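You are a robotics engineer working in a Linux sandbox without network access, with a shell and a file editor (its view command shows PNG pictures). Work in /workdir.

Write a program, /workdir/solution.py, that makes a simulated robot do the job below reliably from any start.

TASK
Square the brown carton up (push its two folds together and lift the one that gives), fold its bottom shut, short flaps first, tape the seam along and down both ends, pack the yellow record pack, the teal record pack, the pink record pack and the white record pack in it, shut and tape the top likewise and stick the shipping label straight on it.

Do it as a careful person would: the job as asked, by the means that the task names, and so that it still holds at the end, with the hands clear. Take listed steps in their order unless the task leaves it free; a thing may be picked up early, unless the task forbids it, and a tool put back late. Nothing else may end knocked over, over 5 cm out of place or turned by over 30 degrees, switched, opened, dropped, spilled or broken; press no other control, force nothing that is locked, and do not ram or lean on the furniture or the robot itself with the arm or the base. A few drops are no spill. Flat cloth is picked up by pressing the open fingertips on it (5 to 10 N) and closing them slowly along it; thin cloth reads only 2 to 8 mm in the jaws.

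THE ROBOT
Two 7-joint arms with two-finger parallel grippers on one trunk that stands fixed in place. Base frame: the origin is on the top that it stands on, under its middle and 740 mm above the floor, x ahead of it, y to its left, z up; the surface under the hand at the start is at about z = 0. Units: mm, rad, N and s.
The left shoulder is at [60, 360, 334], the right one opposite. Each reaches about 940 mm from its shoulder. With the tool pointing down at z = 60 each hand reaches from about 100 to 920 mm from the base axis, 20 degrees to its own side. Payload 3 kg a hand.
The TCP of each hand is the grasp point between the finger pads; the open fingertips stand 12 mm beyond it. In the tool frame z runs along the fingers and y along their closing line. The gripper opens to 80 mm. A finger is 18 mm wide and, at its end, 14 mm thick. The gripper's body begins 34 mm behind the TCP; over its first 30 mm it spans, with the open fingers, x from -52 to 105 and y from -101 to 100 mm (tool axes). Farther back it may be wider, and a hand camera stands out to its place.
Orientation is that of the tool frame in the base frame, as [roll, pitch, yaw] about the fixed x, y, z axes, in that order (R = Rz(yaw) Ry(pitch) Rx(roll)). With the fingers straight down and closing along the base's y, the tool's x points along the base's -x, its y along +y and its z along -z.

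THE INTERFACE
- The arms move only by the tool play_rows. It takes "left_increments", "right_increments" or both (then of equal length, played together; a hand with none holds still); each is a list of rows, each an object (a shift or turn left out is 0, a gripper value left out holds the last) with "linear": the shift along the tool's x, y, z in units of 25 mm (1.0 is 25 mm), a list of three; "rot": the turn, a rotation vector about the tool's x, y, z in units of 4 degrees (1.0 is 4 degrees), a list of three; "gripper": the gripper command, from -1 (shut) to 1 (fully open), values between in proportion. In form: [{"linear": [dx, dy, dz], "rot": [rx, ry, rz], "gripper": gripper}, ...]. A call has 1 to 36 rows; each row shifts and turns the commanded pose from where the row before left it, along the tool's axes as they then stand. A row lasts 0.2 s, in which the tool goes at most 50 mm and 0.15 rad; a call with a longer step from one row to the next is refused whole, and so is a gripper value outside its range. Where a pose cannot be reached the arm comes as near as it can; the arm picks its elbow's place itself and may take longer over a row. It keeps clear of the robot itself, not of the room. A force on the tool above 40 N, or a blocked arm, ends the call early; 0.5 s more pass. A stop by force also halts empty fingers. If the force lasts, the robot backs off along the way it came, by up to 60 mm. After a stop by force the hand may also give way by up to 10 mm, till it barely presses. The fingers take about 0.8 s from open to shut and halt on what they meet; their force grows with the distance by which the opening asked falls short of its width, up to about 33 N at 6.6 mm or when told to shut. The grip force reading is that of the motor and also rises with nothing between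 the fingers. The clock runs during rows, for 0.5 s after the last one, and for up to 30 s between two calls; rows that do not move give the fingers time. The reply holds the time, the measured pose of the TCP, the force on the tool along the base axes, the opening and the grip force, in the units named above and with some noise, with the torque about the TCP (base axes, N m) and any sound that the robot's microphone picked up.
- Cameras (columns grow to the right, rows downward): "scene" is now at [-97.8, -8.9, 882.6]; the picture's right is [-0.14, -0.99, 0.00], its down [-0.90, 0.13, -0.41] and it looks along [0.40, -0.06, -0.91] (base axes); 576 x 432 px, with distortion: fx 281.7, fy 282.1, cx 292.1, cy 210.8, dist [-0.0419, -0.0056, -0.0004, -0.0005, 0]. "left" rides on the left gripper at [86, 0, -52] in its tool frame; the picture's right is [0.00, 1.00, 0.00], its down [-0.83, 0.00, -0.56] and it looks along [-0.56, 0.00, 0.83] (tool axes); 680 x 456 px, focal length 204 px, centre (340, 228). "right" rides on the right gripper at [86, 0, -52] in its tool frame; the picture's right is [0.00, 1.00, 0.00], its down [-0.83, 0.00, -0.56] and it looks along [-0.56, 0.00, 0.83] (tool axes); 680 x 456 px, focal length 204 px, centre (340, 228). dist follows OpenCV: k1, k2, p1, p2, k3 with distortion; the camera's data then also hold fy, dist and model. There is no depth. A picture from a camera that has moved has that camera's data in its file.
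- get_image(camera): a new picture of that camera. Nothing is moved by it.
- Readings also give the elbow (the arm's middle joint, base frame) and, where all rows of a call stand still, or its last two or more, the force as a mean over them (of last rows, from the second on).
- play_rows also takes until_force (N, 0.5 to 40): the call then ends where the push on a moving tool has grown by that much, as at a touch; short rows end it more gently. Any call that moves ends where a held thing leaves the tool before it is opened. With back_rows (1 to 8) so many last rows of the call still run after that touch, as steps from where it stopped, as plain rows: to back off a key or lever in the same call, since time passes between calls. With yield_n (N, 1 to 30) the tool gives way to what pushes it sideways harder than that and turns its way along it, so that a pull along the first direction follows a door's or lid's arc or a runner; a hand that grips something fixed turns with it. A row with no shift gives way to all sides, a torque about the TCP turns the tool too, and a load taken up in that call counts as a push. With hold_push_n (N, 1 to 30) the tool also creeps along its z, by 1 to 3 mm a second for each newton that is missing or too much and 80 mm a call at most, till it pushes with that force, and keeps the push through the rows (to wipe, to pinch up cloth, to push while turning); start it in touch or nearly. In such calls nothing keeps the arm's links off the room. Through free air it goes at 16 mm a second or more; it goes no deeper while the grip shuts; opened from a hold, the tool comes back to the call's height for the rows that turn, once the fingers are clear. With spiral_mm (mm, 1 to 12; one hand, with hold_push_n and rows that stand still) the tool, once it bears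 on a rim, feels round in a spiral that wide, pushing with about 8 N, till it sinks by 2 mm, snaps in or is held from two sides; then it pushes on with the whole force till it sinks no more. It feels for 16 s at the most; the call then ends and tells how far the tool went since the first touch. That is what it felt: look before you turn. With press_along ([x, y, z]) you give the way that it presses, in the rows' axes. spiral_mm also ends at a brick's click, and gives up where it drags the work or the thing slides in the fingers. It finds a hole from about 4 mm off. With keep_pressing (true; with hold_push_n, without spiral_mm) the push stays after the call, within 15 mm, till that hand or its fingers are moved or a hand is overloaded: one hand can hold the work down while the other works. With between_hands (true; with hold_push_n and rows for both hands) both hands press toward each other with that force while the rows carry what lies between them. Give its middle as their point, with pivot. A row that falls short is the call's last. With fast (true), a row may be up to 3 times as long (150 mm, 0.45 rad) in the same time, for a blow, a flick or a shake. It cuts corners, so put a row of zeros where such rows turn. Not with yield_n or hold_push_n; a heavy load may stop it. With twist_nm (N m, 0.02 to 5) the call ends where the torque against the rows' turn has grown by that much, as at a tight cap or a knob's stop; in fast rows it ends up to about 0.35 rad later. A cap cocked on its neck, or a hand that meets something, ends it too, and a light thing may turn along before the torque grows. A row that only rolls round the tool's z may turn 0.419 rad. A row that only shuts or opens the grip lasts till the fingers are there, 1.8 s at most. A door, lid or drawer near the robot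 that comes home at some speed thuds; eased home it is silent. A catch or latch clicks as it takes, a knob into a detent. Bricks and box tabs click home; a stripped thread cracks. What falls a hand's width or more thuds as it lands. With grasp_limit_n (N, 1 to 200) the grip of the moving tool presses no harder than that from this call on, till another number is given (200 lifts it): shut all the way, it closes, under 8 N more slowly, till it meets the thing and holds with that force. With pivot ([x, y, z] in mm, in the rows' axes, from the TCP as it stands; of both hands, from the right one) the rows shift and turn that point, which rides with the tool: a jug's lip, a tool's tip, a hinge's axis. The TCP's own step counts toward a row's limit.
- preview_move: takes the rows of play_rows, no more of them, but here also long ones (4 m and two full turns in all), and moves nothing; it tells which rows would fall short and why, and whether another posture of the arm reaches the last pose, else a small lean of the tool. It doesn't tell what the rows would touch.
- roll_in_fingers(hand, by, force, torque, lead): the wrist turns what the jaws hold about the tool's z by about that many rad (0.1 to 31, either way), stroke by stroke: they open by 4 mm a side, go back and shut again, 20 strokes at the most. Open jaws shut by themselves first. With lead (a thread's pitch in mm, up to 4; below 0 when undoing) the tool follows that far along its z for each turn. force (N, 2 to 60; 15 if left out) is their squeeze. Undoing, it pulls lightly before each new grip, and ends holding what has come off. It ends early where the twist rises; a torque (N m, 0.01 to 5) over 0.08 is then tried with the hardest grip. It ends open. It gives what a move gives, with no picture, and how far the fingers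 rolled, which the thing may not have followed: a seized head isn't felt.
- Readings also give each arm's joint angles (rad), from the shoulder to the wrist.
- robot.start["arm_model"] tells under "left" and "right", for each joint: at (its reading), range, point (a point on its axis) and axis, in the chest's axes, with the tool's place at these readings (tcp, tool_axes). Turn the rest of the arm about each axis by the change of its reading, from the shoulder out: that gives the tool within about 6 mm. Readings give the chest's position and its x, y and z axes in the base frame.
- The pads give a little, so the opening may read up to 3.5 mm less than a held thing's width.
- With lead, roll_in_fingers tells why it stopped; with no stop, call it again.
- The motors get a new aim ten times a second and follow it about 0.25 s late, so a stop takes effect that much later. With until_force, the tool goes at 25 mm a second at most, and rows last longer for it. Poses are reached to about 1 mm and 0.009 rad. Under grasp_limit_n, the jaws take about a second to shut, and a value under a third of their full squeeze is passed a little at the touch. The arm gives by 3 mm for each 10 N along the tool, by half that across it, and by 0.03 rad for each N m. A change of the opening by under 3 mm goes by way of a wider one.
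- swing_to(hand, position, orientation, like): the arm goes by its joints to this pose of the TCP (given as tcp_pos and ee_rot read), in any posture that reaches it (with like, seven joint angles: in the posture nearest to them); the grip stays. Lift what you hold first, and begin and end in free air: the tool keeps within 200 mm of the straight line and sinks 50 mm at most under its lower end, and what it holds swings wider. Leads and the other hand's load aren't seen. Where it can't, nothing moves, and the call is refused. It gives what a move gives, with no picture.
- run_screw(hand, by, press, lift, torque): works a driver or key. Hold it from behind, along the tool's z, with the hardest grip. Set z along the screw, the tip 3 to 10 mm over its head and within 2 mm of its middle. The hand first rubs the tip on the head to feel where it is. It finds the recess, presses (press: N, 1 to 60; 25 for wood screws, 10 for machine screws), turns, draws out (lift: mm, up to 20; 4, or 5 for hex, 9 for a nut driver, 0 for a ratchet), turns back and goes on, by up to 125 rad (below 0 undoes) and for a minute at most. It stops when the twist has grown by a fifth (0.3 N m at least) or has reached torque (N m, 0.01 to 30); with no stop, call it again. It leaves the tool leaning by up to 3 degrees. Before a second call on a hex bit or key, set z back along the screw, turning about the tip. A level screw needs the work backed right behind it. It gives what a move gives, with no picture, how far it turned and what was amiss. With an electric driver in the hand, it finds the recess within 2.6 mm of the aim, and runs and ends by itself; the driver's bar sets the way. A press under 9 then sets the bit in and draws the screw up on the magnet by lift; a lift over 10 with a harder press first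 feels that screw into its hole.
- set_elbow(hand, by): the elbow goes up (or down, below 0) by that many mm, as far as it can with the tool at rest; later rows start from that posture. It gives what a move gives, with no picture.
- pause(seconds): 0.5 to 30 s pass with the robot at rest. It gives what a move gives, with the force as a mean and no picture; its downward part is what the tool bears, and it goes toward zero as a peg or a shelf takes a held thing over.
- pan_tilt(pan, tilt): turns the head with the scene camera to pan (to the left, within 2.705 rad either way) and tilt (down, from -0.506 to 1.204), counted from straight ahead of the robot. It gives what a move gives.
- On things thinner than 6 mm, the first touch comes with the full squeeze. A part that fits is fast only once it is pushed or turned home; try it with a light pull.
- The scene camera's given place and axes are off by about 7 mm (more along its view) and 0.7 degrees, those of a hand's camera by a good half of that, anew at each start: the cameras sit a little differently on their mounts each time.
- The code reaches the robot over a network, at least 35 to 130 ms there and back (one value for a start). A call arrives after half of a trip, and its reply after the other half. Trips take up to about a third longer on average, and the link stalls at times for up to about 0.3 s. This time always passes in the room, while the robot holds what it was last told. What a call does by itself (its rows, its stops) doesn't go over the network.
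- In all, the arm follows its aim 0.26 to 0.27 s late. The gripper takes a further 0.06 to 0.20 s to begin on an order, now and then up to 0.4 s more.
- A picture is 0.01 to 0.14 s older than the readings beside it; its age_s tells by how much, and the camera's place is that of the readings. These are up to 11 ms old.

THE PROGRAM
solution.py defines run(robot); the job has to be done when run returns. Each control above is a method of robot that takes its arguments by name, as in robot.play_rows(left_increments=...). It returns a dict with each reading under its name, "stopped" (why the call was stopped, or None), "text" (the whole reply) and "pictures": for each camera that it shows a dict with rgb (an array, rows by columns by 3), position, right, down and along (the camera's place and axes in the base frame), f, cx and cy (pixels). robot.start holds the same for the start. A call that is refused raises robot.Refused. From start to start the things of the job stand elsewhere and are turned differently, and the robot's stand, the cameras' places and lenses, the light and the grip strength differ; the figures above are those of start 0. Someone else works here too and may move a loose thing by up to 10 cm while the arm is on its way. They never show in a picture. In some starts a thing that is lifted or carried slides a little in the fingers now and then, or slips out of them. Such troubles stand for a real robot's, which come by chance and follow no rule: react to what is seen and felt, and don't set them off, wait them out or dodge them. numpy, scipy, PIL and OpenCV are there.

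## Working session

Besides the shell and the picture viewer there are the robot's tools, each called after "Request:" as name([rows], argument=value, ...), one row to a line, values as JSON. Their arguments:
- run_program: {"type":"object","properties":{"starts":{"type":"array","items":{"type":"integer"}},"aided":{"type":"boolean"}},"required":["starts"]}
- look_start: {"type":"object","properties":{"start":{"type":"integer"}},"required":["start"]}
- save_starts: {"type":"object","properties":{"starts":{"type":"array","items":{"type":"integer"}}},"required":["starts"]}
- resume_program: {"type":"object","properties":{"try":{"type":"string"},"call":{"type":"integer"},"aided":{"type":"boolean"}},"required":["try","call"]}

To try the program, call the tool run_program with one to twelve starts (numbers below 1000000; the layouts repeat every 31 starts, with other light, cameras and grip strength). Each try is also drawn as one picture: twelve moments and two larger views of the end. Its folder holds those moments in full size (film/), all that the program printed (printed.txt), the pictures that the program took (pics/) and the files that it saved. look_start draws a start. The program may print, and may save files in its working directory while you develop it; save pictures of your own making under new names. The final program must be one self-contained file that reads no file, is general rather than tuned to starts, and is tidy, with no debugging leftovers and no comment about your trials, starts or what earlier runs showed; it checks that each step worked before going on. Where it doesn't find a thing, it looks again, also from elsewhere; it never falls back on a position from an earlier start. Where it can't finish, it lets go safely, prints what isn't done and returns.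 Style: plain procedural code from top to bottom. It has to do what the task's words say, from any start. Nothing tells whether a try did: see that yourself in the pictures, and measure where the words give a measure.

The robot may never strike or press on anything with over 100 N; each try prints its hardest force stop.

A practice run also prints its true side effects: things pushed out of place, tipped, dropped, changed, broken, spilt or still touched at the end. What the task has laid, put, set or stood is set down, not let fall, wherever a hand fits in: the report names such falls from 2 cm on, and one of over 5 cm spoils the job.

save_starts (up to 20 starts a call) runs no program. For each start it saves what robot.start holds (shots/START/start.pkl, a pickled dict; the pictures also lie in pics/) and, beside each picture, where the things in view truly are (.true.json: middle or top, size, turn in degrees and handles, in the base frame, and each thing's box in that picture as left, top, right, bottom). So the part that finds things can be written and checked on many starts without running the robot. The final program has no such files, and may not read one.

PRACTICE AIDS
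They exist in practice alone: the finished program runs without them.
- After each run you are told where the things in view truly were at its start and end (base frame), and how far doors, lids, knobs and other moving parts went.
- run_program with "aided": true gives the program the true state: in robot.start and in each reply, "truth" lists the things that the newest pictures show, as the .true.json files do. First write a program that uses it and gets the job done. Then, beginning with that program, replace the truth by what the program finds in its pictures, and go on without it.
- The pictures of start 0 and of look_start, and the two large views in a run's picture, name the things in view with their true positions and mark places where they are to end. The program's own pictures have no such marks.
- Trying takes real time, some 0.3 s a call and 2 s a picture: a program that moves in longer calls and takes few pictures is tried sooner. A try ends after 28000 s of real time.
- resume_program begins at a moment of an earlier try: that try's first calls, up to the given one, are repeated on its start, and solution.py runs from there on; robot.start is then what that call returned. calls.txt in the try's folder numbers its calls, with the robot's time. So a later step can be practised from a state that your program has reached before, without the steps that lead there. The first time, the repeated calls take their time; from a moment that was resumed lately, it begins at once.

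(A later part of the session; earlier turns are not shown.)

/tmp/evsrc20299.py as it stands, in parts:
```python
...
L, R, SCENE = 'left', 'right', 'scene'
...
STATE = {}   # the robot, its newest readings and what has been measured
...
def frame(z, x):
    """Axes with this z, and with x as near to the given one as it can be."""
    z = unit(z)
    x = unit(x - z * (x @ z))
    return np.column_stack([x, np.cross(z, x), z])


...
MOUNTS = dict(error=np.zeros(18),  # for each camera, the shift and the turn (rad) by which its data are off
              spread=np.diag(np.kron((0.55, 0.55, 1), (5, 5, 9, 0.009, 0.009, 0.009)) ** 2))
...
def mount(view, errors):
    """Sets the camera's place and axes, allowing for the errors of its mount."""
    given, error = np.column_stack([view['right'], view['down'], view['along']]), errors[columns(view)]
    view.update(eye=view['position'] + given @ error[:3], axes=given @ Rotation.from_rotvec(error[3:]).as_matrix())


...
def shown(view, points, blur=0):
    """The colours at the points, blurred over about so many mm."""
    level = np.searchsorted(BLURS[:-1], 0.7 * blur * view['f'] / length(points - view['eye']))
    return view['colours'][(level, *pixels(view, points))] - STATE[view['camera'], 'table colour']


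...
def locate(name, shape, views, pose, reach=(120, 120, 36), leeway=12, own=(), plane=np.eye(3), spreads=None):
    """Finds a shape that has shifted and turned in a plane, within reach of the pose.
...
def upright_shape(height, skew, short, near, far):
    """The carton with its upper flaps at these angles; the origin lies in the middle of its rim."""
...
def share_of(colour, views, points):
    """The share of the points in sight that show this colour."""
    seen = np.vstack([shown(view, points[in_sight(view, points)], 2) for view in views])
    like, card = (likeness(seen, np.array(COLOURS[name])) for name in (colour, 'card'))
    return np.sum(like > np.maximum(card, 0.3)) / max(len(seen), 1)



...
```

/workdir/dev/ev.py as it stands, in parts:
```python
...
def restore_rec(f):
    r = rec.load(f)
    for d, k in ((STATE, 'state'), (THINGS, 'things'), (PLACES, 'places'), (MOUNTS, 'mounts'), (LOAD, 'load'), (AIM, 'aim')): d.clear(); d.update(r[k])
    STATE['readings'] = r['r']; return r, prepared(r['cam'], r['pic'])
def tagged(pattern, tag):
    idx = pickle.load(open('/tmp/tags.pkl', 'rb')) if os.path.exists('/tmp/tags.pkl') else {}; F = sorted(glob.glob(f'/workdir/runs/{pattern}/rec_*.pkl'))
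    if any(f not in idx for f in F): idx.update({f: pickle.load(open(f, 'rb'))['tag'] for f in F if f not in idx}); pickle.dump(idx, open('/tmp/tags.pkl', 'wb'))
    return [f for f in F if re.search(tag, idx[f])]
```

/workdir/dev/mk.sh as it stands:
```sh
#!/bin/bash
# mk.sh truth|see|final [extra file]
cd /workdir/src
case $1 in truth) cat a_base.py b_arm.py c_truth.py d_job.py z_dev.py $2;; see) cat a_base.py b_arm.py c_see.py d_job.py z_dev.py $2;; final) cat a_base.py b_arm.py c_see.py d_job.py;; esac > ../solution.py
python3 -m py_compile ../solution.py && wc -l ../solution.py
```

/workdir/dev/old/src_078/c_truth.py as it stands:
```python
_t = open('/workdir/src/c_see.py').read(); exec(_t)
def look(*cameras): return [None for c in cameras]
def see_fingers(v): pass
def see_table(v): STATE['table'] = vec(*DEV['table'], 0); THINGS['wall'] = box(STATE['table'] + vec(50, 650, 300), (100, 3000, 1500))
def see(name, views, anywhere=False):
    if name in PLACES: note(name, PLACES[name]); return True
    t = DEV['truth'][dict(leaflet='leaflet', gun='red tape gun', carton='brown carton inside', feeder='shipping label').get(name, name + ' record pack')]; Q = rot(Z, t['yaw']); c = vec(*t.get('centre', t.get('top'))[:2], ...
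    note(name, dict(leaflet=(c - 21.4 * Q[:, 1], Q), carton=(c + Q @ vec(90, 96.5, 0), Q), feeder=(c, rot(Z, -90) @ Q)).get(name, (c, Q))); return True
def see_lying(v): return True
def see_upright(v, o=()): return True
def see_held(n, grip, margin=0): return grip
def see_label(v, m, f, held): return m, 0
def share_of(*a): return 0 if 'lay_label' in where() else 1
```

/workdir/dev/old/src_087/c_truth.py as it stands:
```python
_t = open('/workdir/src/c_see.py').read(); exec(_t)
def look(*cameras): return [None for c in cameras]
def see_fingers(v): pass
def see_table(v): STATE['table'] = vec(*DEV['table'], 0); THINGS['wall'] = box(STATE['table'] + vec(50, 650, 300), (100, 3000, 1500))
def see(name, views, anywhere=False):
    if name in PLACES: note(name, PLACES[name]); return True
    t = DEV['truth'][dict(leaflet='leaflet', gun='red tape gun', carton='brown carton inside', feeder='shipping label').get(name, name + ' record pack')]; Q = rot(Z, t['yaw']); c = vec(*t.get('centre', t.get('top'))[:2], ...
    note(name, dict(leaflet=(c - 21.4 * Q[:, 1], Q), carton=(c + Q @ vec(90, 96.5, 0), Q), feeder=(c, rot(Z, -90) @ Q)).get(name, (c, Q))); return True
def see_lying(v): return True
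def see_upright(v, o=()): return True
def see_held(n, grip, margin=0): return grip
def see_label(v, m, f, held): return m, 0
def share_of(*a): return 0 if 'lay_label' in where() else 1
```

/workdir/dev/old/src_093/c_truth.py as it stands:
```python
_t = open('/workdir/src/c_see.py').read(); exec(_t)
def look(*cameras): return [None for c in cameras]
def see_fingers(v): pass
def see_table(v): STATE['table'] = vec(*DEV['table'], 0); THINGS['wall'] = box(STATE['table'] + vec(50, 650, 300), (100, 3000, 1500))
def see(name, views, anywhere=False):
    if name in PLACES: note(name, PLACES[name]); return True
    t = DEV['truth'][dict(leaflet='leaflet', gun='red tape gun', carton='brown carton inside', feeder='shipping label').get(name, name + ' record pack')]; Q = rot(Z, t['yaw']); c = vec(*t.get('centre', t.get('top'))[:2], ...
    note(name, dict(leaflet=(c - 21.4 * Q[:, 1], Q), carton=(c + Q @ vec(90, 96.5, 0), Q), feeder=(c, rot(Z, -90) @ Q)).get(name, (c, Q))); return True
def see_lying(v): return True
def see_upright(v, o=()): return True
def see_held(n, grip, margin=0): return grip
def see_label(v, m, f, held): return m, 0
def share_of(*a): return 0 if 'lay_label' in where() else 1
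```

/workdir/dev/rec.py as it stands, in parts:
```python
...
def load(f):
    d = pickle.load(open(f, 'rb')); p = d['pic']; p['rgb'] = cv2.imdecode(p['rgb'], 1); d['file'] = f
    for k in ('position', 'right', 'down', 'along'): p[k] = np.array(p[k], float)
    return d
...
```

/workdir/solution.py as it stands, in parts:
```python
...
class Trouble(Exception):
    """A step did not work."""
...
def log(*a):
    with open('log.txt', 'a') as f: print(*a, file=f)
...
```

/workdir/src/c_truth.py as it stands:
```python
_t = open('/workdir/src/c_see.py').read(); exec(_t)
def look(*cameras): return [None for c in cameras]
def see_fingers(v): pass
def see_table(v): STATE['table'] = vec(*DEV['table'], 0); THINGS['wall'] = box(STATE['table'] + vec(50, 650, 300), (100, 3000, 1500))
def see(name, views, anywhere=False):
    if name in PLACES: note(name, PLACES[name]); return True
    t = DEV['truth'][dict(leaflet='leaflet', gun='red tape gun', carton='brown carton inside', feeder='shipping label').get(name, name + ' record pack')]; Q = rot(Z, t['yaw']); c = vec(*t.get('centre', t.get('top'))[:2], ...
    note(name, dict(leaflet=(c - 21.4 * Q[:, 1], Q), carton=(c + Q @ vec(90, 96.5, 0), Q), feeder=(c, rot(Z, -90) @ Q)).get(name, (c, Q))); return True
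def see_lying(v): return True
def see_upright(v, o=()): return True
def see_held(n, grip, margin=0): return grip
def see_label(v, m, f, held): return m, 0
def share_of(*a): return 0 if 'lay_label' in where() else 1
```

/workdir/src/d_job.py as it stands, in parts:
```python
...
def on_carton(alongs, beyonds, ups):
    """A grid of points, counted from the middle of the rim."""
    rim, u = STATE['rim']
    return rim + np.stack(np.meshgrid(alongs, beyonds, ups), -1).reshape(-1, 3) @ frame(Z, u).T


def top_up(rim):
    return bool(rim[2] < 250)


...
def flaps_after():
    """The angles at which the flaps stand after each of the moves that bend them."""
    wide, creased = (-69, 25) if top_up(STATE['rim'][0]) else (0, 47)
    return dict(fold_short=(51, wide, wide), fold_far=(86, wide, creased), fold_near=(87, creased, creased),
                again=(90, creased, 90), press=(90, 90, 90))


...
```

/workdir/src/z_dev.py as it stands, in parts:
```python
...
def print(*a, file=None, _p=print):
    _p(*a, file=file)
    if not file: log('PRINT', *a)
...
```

```bash
cd /workdir/dev; cat ev.py; cat ends.py | head -40; cat ed.py; ls ../runs | tail -14; df -h /workdir | tail -1
```

```text
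import sys, pickle, json, time, types, glob, os
import rec
src = lambda *n: '\n'.join(open('/workdir/src/%s.py' % k).read() for k in n)
open('/tmp/evsrc%d.py' % os.getpid(), 'w').write(src('a_base', 'b_arm', 'c_see', 'd_job'))
exec(compile(src('a_base', 'b_arm', 'c_see', 'd_job'), '/tmp/evsrc%d.py' % os.getpid(), 'exec'))
z = open('/workdir/src/z_dev.py').read(); exec(z[z.index('def true_upright'):z.index('def dev_look')])
np.set_printoptions(legacy="1.25", precision=1, suppress=True, linewidth=200)
M0 = dict(MOUNTS)
def begin(s):
    d = pickle.load(open(f'/workdir/shots/{s}/start.pkl', 'rb')); STATE.clear(); THINGS.clear(); LOAD.clear(); MOUNTS.update(M0)
    STATE.update(robot=types.SimpleNamespace(start=d), readings=d); T = {}
    for c in CAMERAS: T.update({t['name']: t for t in json.load(open(f'/workdir/shots/{s}/pics/000_{c}.true.json'))['things']})
    return d, T
def draw(view, parts, pose, im=None, reach=5):
    im = view['rgb'][:, :, ::-1].copy() if im is None else im
    edges = placed(np.vstack([e for e, _ in parts]), pose); ch, out, off, cl, _ = matches(view, edges, [moved_box(b, pose) for _, b in parts if b], reach)
    for r, c, k in zip(*pixels(view, edges[ch, 0]), cl): cv2.circle(im, (int(c), int(r)), 1, (0, 255, 0) if k > .5 else (0, 255, 255) if k > .25 else (255, 0, 255), -1)
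    return im
def masked(view):
    im = view['rgb'][:, :, ::-1].copy(); m = np.repeat(np.repeat(np.isfinite(view['past robot']), 4, 0), 4, 1); im[m] = im[m] * (1, .75, .6); return im
def montage(ims, cols, sc=1, f='/tmp/m.png'):
    out = []
    for r in ims:
        im = np.zeros((456, 680, 3), 'u1'); im[:r.shape[0], :r.shape[1]] = r; out.append(cv2.resize(im[:400], None, fx=sc, fy=sc, interpolation=cv2.INTER_AREA))
    out += [out[0] * 0] * (-len(out) % cols); cv2.imwrite(f, np.vstack([np.hstack(out[k:k + cols]) for k in range(0, len(out), cols)]))
def survey_views(run):
    d, T = begin(int(run.split('start')[1]))
    for c in (L, R): see_fingers(prepared(c, d['pictures'][c]))
    V = [prepared(c, d['pictures'][c]) for c in CAMERAS]
    for f in rec.files(run)[:3]:
        r = rec.load(f); STATE['readings'] = r['r']; V.append(prepared(r['cam'], r['pic'])); T.update(r['truth'])
    return V, T
def tpose(t, z=0, dy=0): return vec(*t['centre'][:2], z), rot(Z, t['yaw'] + dy)
def fit_at(name, shape, views, pose, own=(), sp=(.5, .5, .3), leeway=8):
    for view in views:
        mount(view, MOUNTS['error']); view['free'] = np.minimum(view['past robot'], first_hit(view['eye'], view['rays'], [b for n, b in THINGS.items() if n != name]))
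    e, s = np.reshape(own, (-1, 2)).T
    return fit(shape, lambda v: (pose[0] + vec(*v[:2], 0), rot(Z, v[2]) @ pose[1]), np.hstack([0, 0, 0, e]), (*sp, *s), views, leeway)
def colour_samples(C, views, parts, pose):
    for view in views:
        edges = placed(np.vstack([e for e, _ in parts]), pose); ch, out, off, cl, pitch = matches(view, edges, [moved_box(b, pose) for _, b in parts if b], 5)
        seen = shown(view, edges[ch, 0] - 3 * pitch[:, None] * out, 1.2 * pitch)
        for c, s in zip(edges[ch, 4], seen): C.setdefault(next(n for n in COLOURS if np.allclose(COLOURS[n][0], c)), []).append(s)
def colour_report(C):
    for n, a in C.items(): print(n, len(a), *[np.percentile(np.array(a)[:, k], (10, 50, 90)).round(2).tolist() for k in range(3)])
def restore_rec(f):
    r = rec.load(f)
    for d, k in ((STATE, 'state'), (THINGS, 'things'), (PLACES, 'places'), (MOUNTS, 'mounts'), (LOAD, 'load'), (AIM, 'aim')): d.clear(); d.update(r[k])
    STATE['readings'] = r['r']; return r, prepared(r['cam'], r['pic'])
def tagged(pattern, tag):
    idx = pickle.load(open('/tmp/tags.pkl', 'rb')) if os.path.exists('/tmp/tags.pkl') else {}; F = sorted(glob.glob(f'/workdir/runs/{pattern}/rec_*.pkl'))
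    if any(f not in idx for f in F): idx.update({f: pickle.load(open(f, 'rb'))['tag'] for f in F if f not in idx}); pickle.dump(idx, open('/tmp/tags.pkl', 'wb'))
    return [f for f in F if re.search(tag, idx[f])]
"""ends.py PATTERN: per run: bottom left end | seam | right end ;  top left | seam | right ; final top view. prints lengths"""
from ev import *
def warp(v,P):
    r,c=pixels(v,P.reshape(-1,3)); im=cv2.remap(v['rgb'][:,:,::-1],c.reshape(P.shape[:2]).astype('f4'),r.reshape(P.shape[:2]).astype('f4'),cv2.INTER_LINEAR)
    return cv2.convertScaleAbs(im,alpha=170/max(np.median(im[...,2]),1))
def rect(v,side):
    rim,u=STATE['rim']; far=np.cross(Z,u)
    a,b=np.meshgrid(np.arange(-120,120,2.) if side==0 else np.arange(10,-80,-2.)[::side],np.arange(70,-70,-2.)); a,b=a[...,None],b[...,None]
    return warp(v,rim+b*far+(a*u+2*Z if side==0 else 108*side*u+a*Z))
def whole(v,z=2):
    rim,u=STATE['rim']; a,b=np.meshgrid(np.arange(-120,120,3.),np.arange(105,-105,-3.)); return warp(v,rim+b[...,None]*np.cross(Z,u)+a[...,None]*u+z*Z)
rows=[]
for d in sorted(sum((glob.glob('/workdir/runs/'+p) for p in sys.argv[1:]),[])):
    run=d.split('/')[-1]; parts={}; lens={}
    for f in tagged(run,'taped$'):
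        r,v=restore_rec(f); mount(v,MOUNTS['error']); top=top_up(STATE['rim'][0]); side={L:-1,R:1,SCENE:0}[r['cam']]
        parts[top,side]=rect(v,side)
        if side: lens['bt'[top]+'.rl'[side]]=next((h for h in range(8,100) if share_of('orange',[v],on_carton(108*side,range(-12,13,4),-h))<.4),99)
    if not parts: continue
    extra=[]
    for tag,z in (('check_pack$',-18),('label_seen$',2)):
        F=tagged(run,tag)
        if F: r,v=restore_rec(F[-1]); mount(v,MOUNTS['error'])
        extra.append(whole(v,z) if F else np.zeros((70,80,3),'u1'))
    print(run[-3:],*lens.values(),end=' | ')
    lab=np.zeros((70,36,3),'u1'); cv2.putText(lab,run.split('start')[1],(0,40),0,.45,(255,255,255))
    rows.append(np.pad(np.hstack([lab]+[parts.get((t,s),np.zeros((70,45 if s else 120,3),'u1')) for t in (False,True) for s in (-1,0,1)]+extra),((1,1),(0,4),(0,0))))
n=(len(rows)+1)//2 if len(rows)>4 else len(rows); rows+=[rows[0]*0]*(-len(rows)%n)
cv2.imwrite('/tmp/m.png',np.hstack([np.vstack(rows[k:k+n]) for k in range(0,len(rows),n)]))
import re
def _p(f): return f if f.startswith('/') else '/workdir/src/' + f + '.py'
def sub(f, *pairs):
    s = open(_p(f)).read()
    for a, b in zip(pairs[::2], pairs[1::2]):
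        if s.count(a) == 1: s = s.replace(a, b)
        else: print('!! SUB FAILED', s.count(a), repr(a[:70]))
    open(_p(f), 'w').write(s)
def fn(f, new, name=None):
    s = open(_p(f)).read(); new = new.strip('\n'); name = name or re.match(r'def (\w+)', new)[1]; m0 = re.search(r'^def %s\(' % name, s, re.M)
    if not m0: return print('!! FN FAILED', name)
    a = m0.start(); m = re.search(r'\n+(?=\S)|\n*\Z', s[a:]); open(_p(f), 'w').write(s[:a] + new + s[a + (m.start() if new else m.end()):])
091_start161
092_start161
093_start137
093_start143
093_start144
093_start161
093_start210
093_start211
093_start217
093_start218
093_start224
093_start226
093_start230
093_start235
/dev/vda        252G   13G   69G  15% /
```

```bash
cd /workdir/dev; cat > _t.py <<'E'
from ev import *
for pat,tag in (('093*','taped$'),('093*','shut.again$'),('0[78]*','look_again$')):
    print('==',tag)
    for f in tagged(pat,tag):
        if pickle.load(open(f,'rb'))['cam']!=SCENE: continue
        r,v=restore_rec(f)
        if 'rim' not in STATE or STATE['flaps'][0]<87: continue
        mount(v,MOUNTS['error'])
        rim,u=STATE['rim']
        seam=on_carton(range(-100,101,10),(-5,5),2)
        o=share_of('orange',[v],seam)
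        m,s=(np.median(shown(v,on_carton(range(-96,97,8),b,2),2)[:,1]) for b in ((-12,-8,8,12),(-44,-38,38,44)))
        sh=[]
        for flaps in ((90,90,90),flaps_after()['fold_near']):
            sh.append(locate('carton',lambda *own: upright_shape(rim[2],*own),[v],(rim,frame(Z,u)),own=[(0,1)]+[(a,2 if a>80 else 7) for a in flaps])['share'])
        print(f.split('/')[-2][-7:],'bt'[top_up(rim)],'or %.2f rel %.2f flat %.2f sprung %.2f'%(o,m-s,*sh),end=' | ')
    print()
E
OMP_NUM_THREADS=1 python3 _t.py
```

```text
== taped$
tart137 b or 1.00 rel 0.19 flat 0.46 sprung 0.37 | tart137 t or 1.00 rel 0.20 flat 0.42 sprung 0.39 | tart143 b or 1.00 rel 0.19 flat 0.39 sprung 0.31 | tart143 t or 1.00 rel 0.19 flat 0.34 sprung 0.33 | tart144 b or 1.00 rel 0.19 flat 0.43 sprung 0.32 | tart144 t or 1.00 rel 0.19 flat 0.31 sprung 0.31 | tart161 b or 1.00 rel 0.19 flat 0.39 sprung 0.31 | tart161 t or 1.00 rel 0.19 flat 0.39 sprung 0.36 | tart210 b or 1.00 rel 0.19 flat 0.41 sprung 0.31 | tart210 t or 1.00 rel 0.20 flat 0.35 sprung 0.33 | tart211 b or 1.00 rel 0.20 flat 0.42 sprung 0.35 | tart211 t or 1.00 rel 0.20 flat 0.39 sprung 0.37 | tart217 b or 1.00 rel 0.19 flat 0.46 sprung 0.38 | tart217 t or 1.00 rel 0.20 flat 0.34 sprung 0.31 | tart218 b or 1.00 rel 0.19 flat 0.45 sprung 0.33 | tart218 t or 1.00 rel 0.20 flat 0.37 sprung 0.36 | tart224 b or 1.00 rel 0.19 flat 0.39 sprung 0.28 | tart224 t or 1.00 rel 0.19 flat 0.34 sprung 0.34 | tart226 b or 1.00 rel 0.20 flat 0.39 sprung 0.32 | tart226 t or 1.00 rel 0.19 flat 0.30 sprung 0.30 | tart230 b or 1.00 rel 0.19 flat 0.42 sprung 0.32 | tart230 t or 1.00 rel 0.20 flat 0.39 sprung 0.36 | tart235 b or 1.00 rel 0.20 flat 0.43 sprung 0.32 | tart235 t or 1.00 rel 0.20 flat 0.35 sprung 0.32 | 
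== shut.again$
tart137 b or 0.00 rel -0.00 flat 0.27 sprung 0.27 | tart137 t or 0.00 rel -0.01 flat 0.20 sprung 0.19 | tart143 b or 0.00 rel -0.00 flat 0.18 sprung 0.17 | tart143 t or 0.00 rel 0.05 flat 0.16 sprung 0.16 | tart144 b or 0.00 rel 0.00 flat 0.13 sprung 0.20 | tart144 t or 0.00 rel 0.05 flat 0.11 sprung 0.12 | tart161 b or 0.00 rel -0.01 flat 0.24 sprung 0.24 | tart161 t or 0.00 rel 0.02 flat 0.14 sprung 0.13 | tart210 b or 0.00 rel 0.00 flat 0.23 sprung 0.22 | tart210 t or 0.00 rel -0.00 flat 0.20 sprung 0.17 | tart211 b or 0.00 rel -0.00 flat 0.27 sprung 0.27 | tart211 t or 0.00 rel -0.00 flat 0.17 sprung 0.14 | tart217 b or 0.00 rel 0.00 flat 0.28 sprung 0.23 | tart217 t or 0.00 rel -0.00 flat 0.19 sprung 0.19 | tart218 b or 0.00 rel -0.00 flat 0.23 sprung 0.24 | tart218 t or 0.00 rel 0.03 flat 0.11 sprung 0.14 | tart224 b or 0.00 rel -0.00 flat 0.09 sprung 0.10 | tart224 t or 0.00 rel 0.01 flat 0.12 sprung 0.15 | tart226 b or 0.00 rel -0.00 flat 0.16 sprung 0.16 | tart226 t or 0.00 rel 0.01 flat 0.16 sprung 0.17 | tart230 b or 0.00 rel -0.00 flat 0.27 sprung 0.27 | tart230 t or 0.00 rel 0.00 flat 0.17 sprung 0.17 | tart235 b or 0.00 rel -0.00 flat 0.22 sprung 0.25 | tart235 t or 0.00 rel 0.00 flat 0.17 sprung 0.17 | 
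== look_again$
tart100 t or 1.00 rel 0.21 flat 0.32 sprung 0.32 | tart100 t or 1.00 rel 0.20 flat 0.32 sprung 0.33 | tart113 b or 0.00 rel -0.00 flat 0.42 sprung 0.43 | tart113 b or 1.00 rel 0.20 flat 0.36 sprung 0.24 | tart113 b or 1.00 rel 0.20 flat 0.34 sprung 0.26 | tart117 t or 1.00 rel 0.20 flat 0.30 sprung 0.31 | tart117 t or 1.00 rel 0.20 flat 0.29 sprung 0.30 | start57 b or 0.00 rel -0.01 flat 0.41 sprung 0.45 | start57 b or 0.00 rel 0.01 flat 0.13 sprung 0.18 | start58 t or 1.00 rel 0.21 flat 0.38 sprung 0.37 | start61 t or 0.00 rel -0.00 flat 0.45 sprung 0.39 | start61 t or 0.00 rel -0.00 flat 0.45 sprung 0.39 | tart133 b or 0.00 rel -0.00 flat 0.43 sprung 0.46 | tart133 b or 0.00 rel -0.00 flat 0.36 sprung 0.41 | tart146 b or 0.00 rel -0.01 flat 0.46 sprung 0.50 | tart157 t or 0.00 rel -0.00 flat 0.36 sprung 0.35 | tart157 t or 0.00 rel -0.00 flat 0.37 sprung 0.34 | tart157 t or 0.00 rel -0.00 flat 0.37 sprung 0.33 | tart157 t or 0.00 rel -0.00 flat 0.37 sprung 0.34 | tart157 t or 0.00 rel -0.00 flat 0.37 sprung 0.34 | tart157 t or 0.00 rel -0.00 flat 0.40 sprung 0.35 | tart157 t or 0.00 rel -0.00 flat 0.39 sprung 0.35 | tart206 b or 1.00 rel 0.20 flat 0.41 sprung 0.32 | tart208 b or 1.00 rel 0.20 flat 0.43 sprung 0.34 | tart208 b or 1.00 rel 0.20 flat 0.43 sprung 0.32 | 
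```

```bash
cd /workdir/dev; cat > exp_t.py <<'E'

_taped, _roll_on = taped, roll_on
FORCED = dict(checks={}, rolls={})
def mode(): return int(STATE['robot'].start['pictures']['scene']['rgb'].sum()) % 3
def taped():
    ok = _taped(); side = top_up(STATE['rim'][0]); n = FORCED['checks'][side] = FORCED['checks'].get(side, 0) + 1
    log('TAPED', side, ok)
    return ok and (mode() == 0 and side or n > 2) if not (mode() == 0 and not side) else ok
def roll_on(*a, **k):
    side = top_up(STATE['rim'][0]); n = FORCED['rolls'][side] = FORCED['rolls'].get(side, 0) + 1
    if mode() == 0 and n == (4 if side else 3): raise Trouble('STAGED mid-tape')
    return _roll_on(*a, **k)
E
grep -q shows_tape ../src/c_truth.py || true
./mk.sh see /workdir/dev/exp_t.py
```

```text
2344 ../solution.py
```

Request:
run_program(starts=[137,143,210,211,217,218,226,235], aided=true)

```text
start 137: the program ran to its end; ended at 1572 s after 811 calls; force stops 0; side effects: none; picture: runs/094_start137/film.png
truly, at the start (base frame, mm): yellow record pack middle [126.0, 170.0, 92.0], turned -70.0 degrees; brown carton inside top [116.0, -23.0, 94.0], turned -105.0 degrees; teal record pack middle [216.0, 235.0, 92.0], turned -102.0 degrees; pink record pack middle [313.0, 220.0, 92.0], turned -95.0 degrees; white record pack middle [404.0, 241.0, 92.0], turned -80.0 degrees; shipping label middle [415.0, -424.0, 75.0], turned -106.0 degrees; leaflet middle [548.0, -107.0, 133.0], turned -90.0 degrees
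truly, at the end (base frame, mm): brown carton middle [408.0, 64.0, 105.0], turned -87.0 degrees; shipping label middle [365.0, 62.0, 210.0], turned 3.0 degrees; guide pillar middle [129.0, -1050.0, 53.0], turned 90.0 degrees; guide pillar middle [129.0, -1110.0, 53.0], turned 90.0 degrees; centre pin middle [129.0, -1170.0, 42.0], turned 90.0 degrees; setting board middle [104.0, -1150.0, 17.0], turned -90.0 degrees; nickel stamper middle [299.0, -1160.0, 51.0], turned 90.0 degrees; red tape gun middle [225.0, -596.0, 29.0], turned 0.0 degrees; stamper stand middle [299.0, -1160.0, 26.0], turned 90.0 degrees
truly, parts that move: brown carton left top flap turns from 90 (shut) to 0 (open) degrees: 0 at the start, 0 to 90.6 on the way, 89.7 at the end; brown carton front top flap turns from 90 (shut) to 0 (open) degrees: 0 at the start, -127.5 to 90.3 on the way, 89.9 at the end; brown carton back top flap turns from 90 (shut) to 0 (open) degrees: 0 at the start, -129 to 90.3 on the way, 89.6 at the end; brown carton back wall turns from 90 (shut) to 0 (open) degrees: 178 at the start, 46.2 to 178 on the way, 90.3 at the end; brown carton left wall turns from 90 (shut) to 0 (open) degrees: 2 at the start, 2 to 133.8 on the way, 89.7 at the end; brown carton back bottom flap turns from 90 (shut) to 0 (open) degrees: 0 at the start, -1.5 to 90.2 on the way, 89.9 at the end; brown carton left bottom flap turns from 90 (shut) to 0 (open) degrees: 0 at the start, 0 to 93.4 on the way, 89.7 at the end; brown carton right top flap turns from 90 (shut) to 0 (open) degrees: -0 at the start, -0 to 90.7 on the way, 89.7 at the end
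Trouble in shutting and taping the bottom: STAGED mid-tape
Trouble in shutting and taping the top: STAGED mid-tape

start 143: the program ran to its end; ended at 1607 s after 821 calls; force stops 0; side effects: none; picture: runs/094_start143/film.png
truly, at the start (base frame, mm): yellow record pack middle [141.0, 177.0, 92.0], turned -109.0 degrees; brown carton inside top [104.0, -69.0, 94.0], turned -93.0 degrees; teal record pack middle [241.0, 152.0, 92.0], turned -94.0 degrees; pink record pack middle [315.0, 176.0, 92.0], turned -87.0 degrees; white record pack middle [408.0, 140.0, 92.0], turned -79.0 degrees; shipping label middle [363.0, -510.0, 75.0], turned -93.0 degrees; leaflet middle [526.0, -206.0, 133.0], turned -93.0 degrees; brown carton back top flap middle [340.0, -261.0, 12.0], turned to 0.0 degrees (shut 90.0, open 0.0)
truly, at the end (base frame, mm): brown carton middle [412.0, 65.0, 105.0], turned -87.0 degrees; shipping label middle [369.0, 63.0, 210.0], turned 3.0 degrees; guide pillar middle [129.0, -1100.0, 53.0], turned 90.0 degrees; guide pillar middle [129.0, -1160.0, 53.0], turned 90.0 degrees; centre pin middle [129.0, -1220.0, 42.0], turned 90.0 degrees; setting board middle [104.0, -1200.0, 17.0], turned -90.0 degrees
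truly, parts that move: brown carton back top flap turns from 90 (shut) to 0 (open) degrees: 0 at the start, -128.2 to 90.3 on the way, 89.6 at the end; brown carton left top flap turns from 90 (shut) to 0 (open) degrees: 0 at the start, 0 to 90.7 on the way, 89.7 at the end; brown carton front top flap turns from 90 (shut) to 0 (open) degrees: 0 at the start, -129.1 to 90.3 on the way, 90 at the end; brown carton back wall turns from 90 (shut) to 0 (open) degrees: 178 at the start, 46 to 178 on the way, 90.3 at the end; brown carton left wall turns from 90 (shut) to 0 (open) degrees: 2 at the start, 2 to 134 on the way, 89.7 at the end; brown carton back bottom flap turns from 90 (shut) to 0 (open) degrees: 0 at the start, -0.3 to 90.2 on the way, 89.9 at the end; brown carton left bottom flap turns from 90 (shut) to 0 (open) degrees: 0 at the start, 0 to 93.9 on the way, 89.7 at the end; brown carton front bottom flap turns from 90 (shut) to 0 (open) degrees: 0 at the start, -0.3 to 90.2 on the way, 89.9 at the end
Trouble in shutting and taping the bottom: STAGED mid-tape
Trouble in shutting and taping the top: STAGED mid-tape

start 210: the program ran to its end; ended at 1775 s after 911 calls; force stops 0; side effects: none; picture: runs/094_start210/film.png
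truly, at the start (base frame, mm): yellow record pack middle [95.0, 145.0, 92.0], turned -50.0 degrees; brown carton inside top [117.0, -90.0, 94.0], turned -90.0 degrees; teal record pack middle [234.0, 130.0, 92.0], turned -86.0 degrees; pink record pack middle [317.0, 129.0, 92.0], turned -96.0 degrees; white record pack middle [404.0, 152.0, 92.0], turned -100.0 degrees; shipping label middle [330.0, -435.0, 75.0], turned -88.0 degrees; leaflet middle [540.0, -180.0, 133.0], turned -90.0 degrees; brown carton back top flap middle [363.0, -270.0, 12.0], turned to 0.0 degrees (shut 90.0, open 0.0); label feeder middle [356.0, -435.0, 38.0], turned -88.0 degrees; brown carton front top flap middle [363.0, -90.0, 2.0], turned to 0.0 degrees (shut 90.0, open 0.0); brown carton left top flap middle [359.0, -75.0, 9.0], turned to 0.0 degrees (shut 90.0, open 0.0); brown carton back wall middle [214.0, -270.0, 12.0], turned to 178.0 degrees (shut 90.0, open 0.0)
truly, at the end (base frame, mm): brown carton middle [412.0, 62.0, 105.0], turned -88.0 degrees; shipping label middle [369.0, 61.0, 210.0], turned 1.0 degrees; guide pillar middle [129.0, -1100.0, 53.0], turned 90.0 degrees; guide pillar middle [129.0, -1160.0, 53.0], turned 90.0 degrees; centre pin middle [129.0, -1220.0, 42.0], turned 90.0 degrees; setting board middle [104.0, -1200.0, 17.0], turned -90.0 degrees
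truly, parts that move: brown carton back top flap turns from 90 (shut) to 0 (open) degrees: 0 at the start, -129.4 to 90.3 on the way, 89.6 at the end; brown carton front top flap turns from 90 (shut) to 0 (open) degrees: 0 at the start, -129.8 to 90.3 on the way, 89.9 at the end; brown carton left top flap turns from 90 (shut) to 0 (open) degrees: 0 at the start, 0 to 91.8 on the way, 89.7 at the end; brown carton back wall turns from 90 (shut) to 0 (open) degrees: 178 at the start, 46.3 to 178 on the way, 90.3 at the end; brown carton left wall turns from 90 (shut) to 0 (open) degrees: 2 at the start, 2 to 133.7 on the way, 89.7 at the end; brown carton back bottom flap turns from 90 (shut) to 0 (open) degrees: 0 at the start, -0.8 to 90.3 on the way, 89.9 at the end; brown carton left bottom flap turns from 90 (shut) to 0 (open) degrees: 0 at the start, 0 to 94.7 on the way, 89.7 at the end; brown carton front bottom flap turns from 90 (shut) to 0 (open) degrees: 0 at the start, -0.8 to 90.2 on the way, 90 at the end
Trouble in shutting and taping the bottom: the tape does not cover the seam and both ends
Trouble in shutting and taping the top: the tape does not cover the seam and both ends

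start 211: the program ran to its end; ended at 1764 s after 916 calls; force stops 0; side effects: none; picture: runs/094_start211/film.png
truly, at the start (base frame, mm): yellow record pack middle [139.0, 155.0, 92.0], turned -88.0 degrees; brown carton inside top [117.0, -90.0, 94.0], turned -90.0 degrees; teal record pack middle [219.0, 159.0, 92.0], turned -91.0 degrees; pink record pack middle [299.0, 155.0, 92.0], turned -90.0 degrees; white record pack middle [379.0, 159.0, 92.0], turned -92.0 degrees; shipping label middle [324.0, -470.0, 75.0], turned -90.0 degrees; leaflet middle [540.0, -180.0, 133.0], turned -90.0 degrees; brown carton back top flap middle [363.0, -270.0, 12.0], turned to 0.0 degrees (shut 90.0, open 0.0)
truly, at the end (base frame, mm): brown carton middle [408.0, 64.0, 105.0], turned -87.0 degrees; shipping label middle [365.0, 64.0, 210.0], turned 2.0 degrees; guide pillar middle [129.0, -1100.0, 53.0], turned 90.0 degrees; guide pillar middle [129.0, -1160.0, 53.0], turned 90.0 degrees; red tape gun middle [158.0, -595.0, 29.0], turned -2.0 degrees; centre pin middle [129.0, -1220.0, 42.0], turned 90.0 degrees; setting board middle [104.0, -1200.0, 17.0], turned -90.0 degrees
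truly, parts that move: brown carton back top flap turns from 90 (shut) to 0 (open) degrees: 0 at the start, -129.9 to 90.3 on the way, 89.6 at the end; brown carton front top flap turns from 90 (shut) to 0 (open) degrees: 0 at the start, -128.4 to 90.3 on the way, 89.9 at the end; brown carton left top flap turns from 90 (shut) to 0 (open) degrees: 0 at the start, 0 to 91.5 on the way, 89.7 at the end; brown carton back wall turns from 90 (shut) to 0 (open) degrees: 178 at the start, 46.6 to 178 on the way, 90.3 at the end; brown carton left wall turns from 90 (shut) to 0 (open) degrees: 2 at the start, 2 to 133.4 on the way, 89.7 at the end; brown carton left bottom flap turns from 90 (shut) to 0 (open) degrees: 0 at the start, 0 to 93.5 on the way, 89.7 at the end; brown carton back bottom flap turns from 90 (shut) to 0 (open) degrees: 0 at the start, -1.5 to 90 on the way, 89.9 at the end; brown carton front bottom flap turns from 90 (shut) to 0 (open) degrees: 0 at the start, -1.5 to 90 on the way, 90 at the end
Trouble in shutting and taping the bottom: the tape does not cover the seam and both ends
Trouble in shutting and taping the top: the tape does not cover the seam and both ends

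start 217: the program ran to its end; ended at 1665 s after 829 calls; force stops 0; side effects: none; picture: runs/094_start217/film.png
truly, at the start (base frame, mm): yellow record pack middle [127.0, 137.0, 92.0], turned -82.0 degrees; brown carton inside top [111.0, -103.0, 94.0], turned -96.0 degrees; teal record pack middle [216.0, 191.0, 92.0], turned -76.0 degrees; pink record pack middle [288.0, 166.0, 92.0], turned -89.0 degrees; white record pack middle [364.0, 191.0, 92.0], turned -76.0 degrees; shipping label middle [386.0, -483.0, 75.0], turned -113.0 degrees; leaflet middle [526.0, -152.0, 133.0], turned -89.0 degrees; brown carton back top flap middle [338.0, -306.0, 12.0], turned to 0.0 degrees (shut 90.0, open 0.0); brown carton left top flap middle [353.0, -111.0, 9.0], turned to 0.0 degrees (shut 90.0, open 0.0); brown carton front top flap middle [355.0, -127.0, 2.0], turned to 0.0 degrees (shut 90.0, open 0.0); label feeder middle [410.0, -493.0, 38.0], turned -113.0 degrees; brown carton back wall middle [190.0, -291.0, 12.0], turned to 178.0 degrees (shut 90.0, open 0.0); brown carton left wall middle [209.0, -97.0, 9.0], turned to 2.0 degrees (shut 90.0, open 0.0)
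truly, at the end (base frame, mm): brown carton middle [414.0, 69.0, 105.0], turned -86.0 degrees; shipping label middle [372.0, 66.0, 210.0], turned 2.0 degrees; guide pillar middle [129.0, -1100.0, 53.0], turned 90.0 degrees; guide pillar middle [129.0, -1160.0, 53.0], turned 90.0 degrees; centre pin middle [129.0, -1220.0, 42.0], turned 90.0 degrees; setting board middle [104.0, -1200.0, 17.0], turned -90.0 degrees; red tape gun middle [154.0, -579.0, 29.0], turned 10.0 degrees
truly, parts that move: brown carton back top flap turns from 90 (shut) to 0 (open) degrees: 0 at the start, -127.3 to 90.2 on the way, 89.7 at the end; brown carton left top flap turns from 90 (shut) to 0 (open) degrees: 0 at the start, 0 to 90.7 on the way, 89.7 at the end; brown carton front top flap turns from 90 (shut) to 0 (open) degrees: 0 at the start, -128.6 to 90.3 on the way, 90 at the end; brown carton back wall turns from 90 (shut) to 0 (open) degrees: 178 at the start, 46.5 to 178 on the way, 90.3 at the end; brown carton left wall turns from 90 (shut) to 0 (open) degrees: 2 at the start, 2 to 133.5 on the way, 89.7 at the end; brown carton left bottom flap turns from 90 (shut) to 0 (open) degrees: 0 at the start, 0 to 94.2 on the way, 89.7 at the end; brown carton front bottom flap turns from 90 (shut) to 0 (open) degrees: 0 at the start, -1.5 to 90 on the way, 89.9 at the end; brown carton back bottom flap turns from 90 (shut) to 0 (open) degrees: 0 at the start, -1.5 to 90.1 on the way, 89.9 at the end
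Trouble in shutting and taping the bottom: the tape does not cover the seam and both ends
Trouble in shutting and taping the top: the tape does not cover the seam and both ends
Trouble in shutting and taping the top: it slipped out of the fingers

start 218: the program ran to its end; ended at 1754 s after 917 calls; force stops 0; side effects: none; picture: runs/094_start218/film.png
truly, at the start (base frame, mm): yellow record pack middle [120.0, 104.0, 92.0], turned -96.0 degrees; brown carton inside top [91.0, -180.0, 94.0], turned -76.0 degrees; teal record pack middle [202.0, 82.0, 92.0], turned -103.0 degrees; pink record pack middle [310.0, 154.0, 92.0], turned -82.0 degrees; white record pack middle [430.0, 108.0, 92.0], turned -99.0 degrees; shipping label middle [374.0, -548.0, 75.0], turned -119.0 degrees; leaflet middle [538.0, -239.0, 133.0], turned -87.0 degrees; label feeder middle [397.0, -561.0, 38.0], turned -119.0 degrees; brown carton back top flap middle [373.0, -297.0, 12.0], turned to 0.0 degrees (shut 90.0, open 0.0); brown carton left top flap middle [323.0, -108.0, 9.0], turned to 0.0 degrees (shut 90.0, open 0.0); brown carton front top flap middle [330.0, -122.0, 2.0], turned to 0.0 degrees (shut 90.0, open 0.0); brown carton back wall middle [228.0, -332.0, 12.0], turned to 178.0 degrees (shut 90.0, open 0.0)
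truly, at the end (base frame, mm): brown carton middle [416.0, 72.0, 105.0], turned -87.0 degrees; shipping label middle [373.0, 69.0, 210.0], turned 3.0 degrees; guide pillar middle [129.0, -1150.0, 53.0], turned 90.0 degrees; red tape gun middle [139.0, -626.0, 29.0], turned -3.0 degrees; guide pillar middle [129.0, -1210.0, 53.0], turned 90.0 degrees
truly, parts that move: brown carton back top flap turns from 90 (shut) to 0 (open) degrees: 0 at the start, -128.5 to 90.3 on the way, 89.6 at the end; brown carton left top flap turns from 90 (shut) to 0 (open) degrees: 0 at the start, 0 to 90.9 on the way, 89.7 at the end; brown carton front top flap turns from 90 (shut) to 0 (open) degrees: 0 at the start, -129.9 to 90.3 on the way, 89.9 at the end; brown carton back wall turns from 90 (shut) to 0 (open) degrees: 178 at the start, 46.2 to 178 on the way, 90.3 at the end; brown carton left wall turns from 90 (shut) to 0 (open) degrees: 2 at the start, 2 to 133.8 on the way, 89.7 at the end; brown carton left bottom flap turns from 90 (shut) to 0 (open) degrees: 0 at the start, 0 to 93.5 on the way, 89.7 at the end; brown carton front bottom flap turns from 90 (shut) to 0 (open) degrees: 0 at the start, 0 to 90 on the way, 89.9 at the end; brown carton back bottom flap turns from 90 (shut) to 0 (open) degrees: 0 at the start, 0 to 90.1 on the way, 89.9 at the end
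Trouble in shutting and taping the bottom: the tape does not cover the seam and both ends
Trouble in shutting and taping the top: the tape does not cover the seam and both ends

start 226: the program ran to its end; ended at 1822 s after 939 calls; force stops 1, the hardest at 41 N; side effects: none; picture: runs/094_start226/film.png
truly, at the start (base frame, mm): yellow record pack middle [113.0, 161.0, 92.0], turned -91.0 degrees; brown carton inside top [136.0, -76.0, 94.0], turned -90.0 degrees; teal record pack middle [204.0, 188.0, 92.0], turned -109.0 degrees; pink record pack middle [300.0, 185.0, 92.0], turned -96.0 degrees; white record pack middle [426.0, 147.0, 92.0], turned -63.0 degrees; shipping label middle [391.0, -501.0, 75.0], turned -75.0 degrees; leaflet middle [540.0, -175.0, 133.0], turned -88.0 degrees; brown carton back top flap middle [383.0, -255.0, 12.0], turned to 0.0 degrees (shut 90.0, open 0.0); brown carton left top flap middle [378.0, -60.0, 9.0], turned to 0.0 degrees (shut 90.0, open 0.0); brown carton front top flap middle [382.0, -75.0, 2.0], turned to 0.0 degrees (shut 90.0, open 0.0); brown carton back wall middle [234.0, -256.0, 12.0], turned to 178.0 degrees (shut 90.0, open 0.0); label feeder middle [416.0, -494.0, 38.0], turned -75.0 degrees
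truly, at the end (base frame, mm): brown carton middle [412.0, 64.0, 105.0], turned -87.0 degrees; shipping label middle [368.0, 60.0, 210.0], turned 0.0 degrees; guide pillar middle [129.0, -1100.0, 53.0], turned 90.0 degrees; guide pillar middle [129.0, -1160.0, 53.0], turned 90.0 degrees; centre pin middle [129.0, -1220.0, 42.0], turned 90.0 degrees; setting board middle [104.0, -1200.0, 17.0], turned -90.0 degrees; red tape gun middle [142.0, -558.0, 29.0], turned -1.0 degrees
truly, parts that move: brown carton back top flap turns from 90 (shut) to 0 (open) degrees: 0 at the start, -128.7 to 90.3 on the way, 89.5 at the end; brown carton left top flap turns from 90 (shut) to 0 (open) degrees: 0 at the start, 0 to 90.6 on the way, 89.7 at the end; brown carton front top flap turns from 90 (shut) to 0 (open) degrees: 0 at the start, -128.4 to 90.3 on the way, 89.9 at the end; brown carton back wall turns from 90 (shut) to 0 (open) degrees: 178 at the start, 46.5 to 178 on the way, 90.3 at the end; brown carton left wall turns from 90 (shut) to 0 (open) degrees: 2 at the start, 2 to 133.5 on the way, 89.7 at the end; brown carton back bottom flap turns from 90 (shut) to 0 (open) degrees: 0 at the start, 0 to 90 on the way, 89.9 at the end; brown carton left bottom flap turns from 90 (shut) to 0 (open) degrees: 0 at the start, 0 to 94.1 on the way, 89.7 at the end; brown carton front bottom flap turns from 90 (shut) to 0 (open) degrees: 0 at the start, 0 to 90.1 on the way, 90 at the end
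Trouble in shutting and taping the bottom: the tape does not cover the seam and both ends
Trouble in shutting and taping the top: the tape does not cover the seam and both ends
Trouble in laying it on the carton: stopped in row 17 (right hand): the force on the tool passed its limit at 41 N (the readings are from after the stop); the commanded pose is now the measured one

start 235: the program ran to its end; ended at 1750 s after 907 calls; force stops 0; side effects: none; picture: runs/094_start235/film.png
truly, at the start (base frame, mm): yellow record pack middle [97.0, 125.0, 92.0], turned -77.0 degrees; brown carton inside top [133.0, -103.0, 94.0], turned -110.0 degrees; teal record pack middle [217.0, 153.0, 92.0], turned -112.0 degrees; pink record pack middle [307.0, 151.0, 92.0], turned -93.0 degrees; white record pack middle [423.0, 157.0, 92.0], turned -84.0 degrees; shipping label middle [362.0, -468.0, 75.0], turned -93.0 degrees; leaflet middle [539.0, -162.0, 133.0], turned -90.0 degrees; label feeder middle [388.0, -470.0, 38.0], turned -93.0 degrees; brown carton back top flap middle [305.0, -355.0, 12.0], turned to 0.0 degrees (shut 90.0, open 0.0); brown carton left top flap middle [367.0, -170.0, 9.0], turned to 0.0 degrees (shut 90.0, open 0.0); brown carton front top flap middle [365.0, -186.0, 2.0], turned to 0.0 degrees (shut 90.0, open 0.0)
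truly, at the end (base frame, mm): brown carton middle [407.0, 61.0, 105.0], turned -88.0 degrees; shipping label middle [365.0, 62.0, 210.0], turned 4.0 degrees; guide pillar middle [129.0, -1100.0, 53.0], turned 90.0 degrees; guide pillar middle [129.0, -1160.0, 53.0], turned 90.0 degrees; centre pin middle [129.0, -1220.0, 42.0], turned 90.0 degrees; setting board middle [104.0, -1200.0, 17.0], turned -90.0 degrees
truly, parts that move: brown carton back top flap turns from 90 (shut) to 0 (open) degrees: 0 at the start, -128.6 to 90.3 on the way, 89.6 at the end; brown carton left top flap turns from 90 (shut) to 0 (open) degrees: 0 at the start, 0 to 90.8 on the way, 89.7 at the end; brown carton front top flap turns from 90 (shut) to 0 (open) degrees: 0 at the start, -127.8 to 90.3 on the way, 89.9 at the end; brown carton back wall turns from 90 (shut) to 0 (open) degrees: 178 at the start, 46.6 to 178 on the way, 90.3 at the end; brown carton left wall turns from 90 (shut) to 0 (open) degrees: 2 at the start, 2 to 133.4 on the way, 89.7 at the end; brown carton left bottom flap turns from 90 (shut) to 0 (open) degrees: 0 at the start, 0 to 94.1 on the way, 89.7 at the end; brown carton front bottom flap turns from 90 (shut) to 0 (open) degrees: 0 at the start, -0.9 to 90 on the way, 90 at the end; brown carton right top flap turns from 90 (shut) to 0 (open) degrees: -0 at the start, -0 to 90.9 on the way, 89.7 at the end
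Trouble in shutting and taping the bottom: the tape does not cover the seam and both ends
Trouble in shutting and taping the top: the tape does not cover the seam and both ends
```

```bash
cd /workdir/dev; grep -h TAPED ../runs/094*/log.txt | sort | uniq -c; grep -n -B14 -A22 "STOP" ../runs/094_start226/log.txt | cut -c1-190; OMP_NUM_THREADS=1 python3 ends.py '094*'
```

```text
     20 TAPED False True
      2 TAPED True False
     20 TAPED True True
556-TAPED True True
557-    see#824 feeder [ 392. -501.] -165 sh51 [-0. -1.  0.]
558-#825 1627 attempt/take_label r(363,-573,83) F(-1,0,0) w46   
559-    see#826 feeder [ 392. -502.] -165 sh48 [ 0. -1. -0.]
560-#827 1629 attempt/take_label r(364,-574,83) F(0,1,0) w46   
561-#828 1629 attempt/take_label/settle r(362,-574,84) F(0,0,0) w46   
562-#829 1631 attempt/take_label r(355,-546,73) F(1,0,0) w46   
563-#830 1633 attempt/take_label r(355,-545,92) F(-1,4,0) w0   
564-#831 1635 attempt/take_label r(355,-546,182) F(0,0,0) w0   
565-    share#832 slate 1.00
566-    share#833 white 0.00
567-  COST 0.82 attempt/lay_label/hop_both
568-    see#841 carton [310.  49.] -93 sh31 [-1. -0. -0. -0. 90. 91. 90.]
569-#842 1652 attempt/lay_label l(329,122,273) F(0,0,0) w0 r(378,-2,317) F(0,0,0) w0   
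570:#843 1656 attempt/lay_label r(382,-5,254) F(-1,1,0) w0  STOP stopped in row 17 (right hand): the force on the tool passed its limit at 41 N (the readings are from after th 
571-PRINT Trouble in laying it on the carton: stopped in row 17 (right hand): the force on the tool passed its limit at 41 N (the readings are from after the stop); the commanded pose is now
572-#844 1658 attempt/retreat r(404,-8,329) F(0,0,1) w0   
573-#845 1660 attempt/retreat l(321,129,352) F(0,0,0) w0   
574-  REFUSED attempt/retreat/rest_arms it found no way there; nothing moved
575-#852 1678 attempt/retreat/rest_arms r(89,-896,305) F(0,0,-1) w0   
576-    share#854 orange 1.00
577-    see#855 carton [311.  49.] -93 sh39 [ 1.  0.  0. -0. 90. 90. 90.]
578-    share#856 white 0.00
579-  COST 0.82 attempt/lay_label/hop_both
580-  REFUSED attempt/lay_label/hop_both it found no way there; nothing moved
581-#860 1695 attempt/lay_label/hop_both r(266,-318,232) F(0,0,0) w0   
582-    see#865 carton [310.  49.] -93 sh29 [-0. -0. -0. -0. 90. 91. 91.]
583-#866 1702 attempt/lay_label l(331,123,275) F(0,0,0) w0 r(377,-3,317) F(0,0,0) w0   
584-#867 1707 attempt/lay_label r(378,-2,234) F(0,0,0) w0   
585-    see#870 label [358.  44.] -95 sh47 [ 1. -2. -2.  4.  0.  7.]
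586-#871 1709 attempt/lay_label l(334,65,249) F(0,0,0) w0   
587-#872 1711 attempt/lay_label/stroke l(334,65,230) F(0,0,0) w0   
588-#873 1714 attempt/lay_label/stroke/feel l(334,65,225) F(0,0,0) w0  touch 
589-#874 1715 attempt/lay_label/stroke/slide l(334,65,225) F(-1,0,4) w0   
590-#875 1717 attempt/lay_label/stroke/slide l(336,90,225) F(0,-4,6) w0   
591-#876 1719 attempt/lay_label/stroke l(344,70,228) F(0,1,0) w0   
592-#877 1721 attempt/lay_label/stroke/feel l(344,71,225) F(0,0,0) w0  touch 
137 63 62 62 61 | 143 64 62 62 62 | 210 64 63 63 64 | 211 63 61 62 61 | 217 68 62 62 64 | 218 65 61 63 63 | 226 63 62 61 63 | 235 67 63 63 62 | 
```

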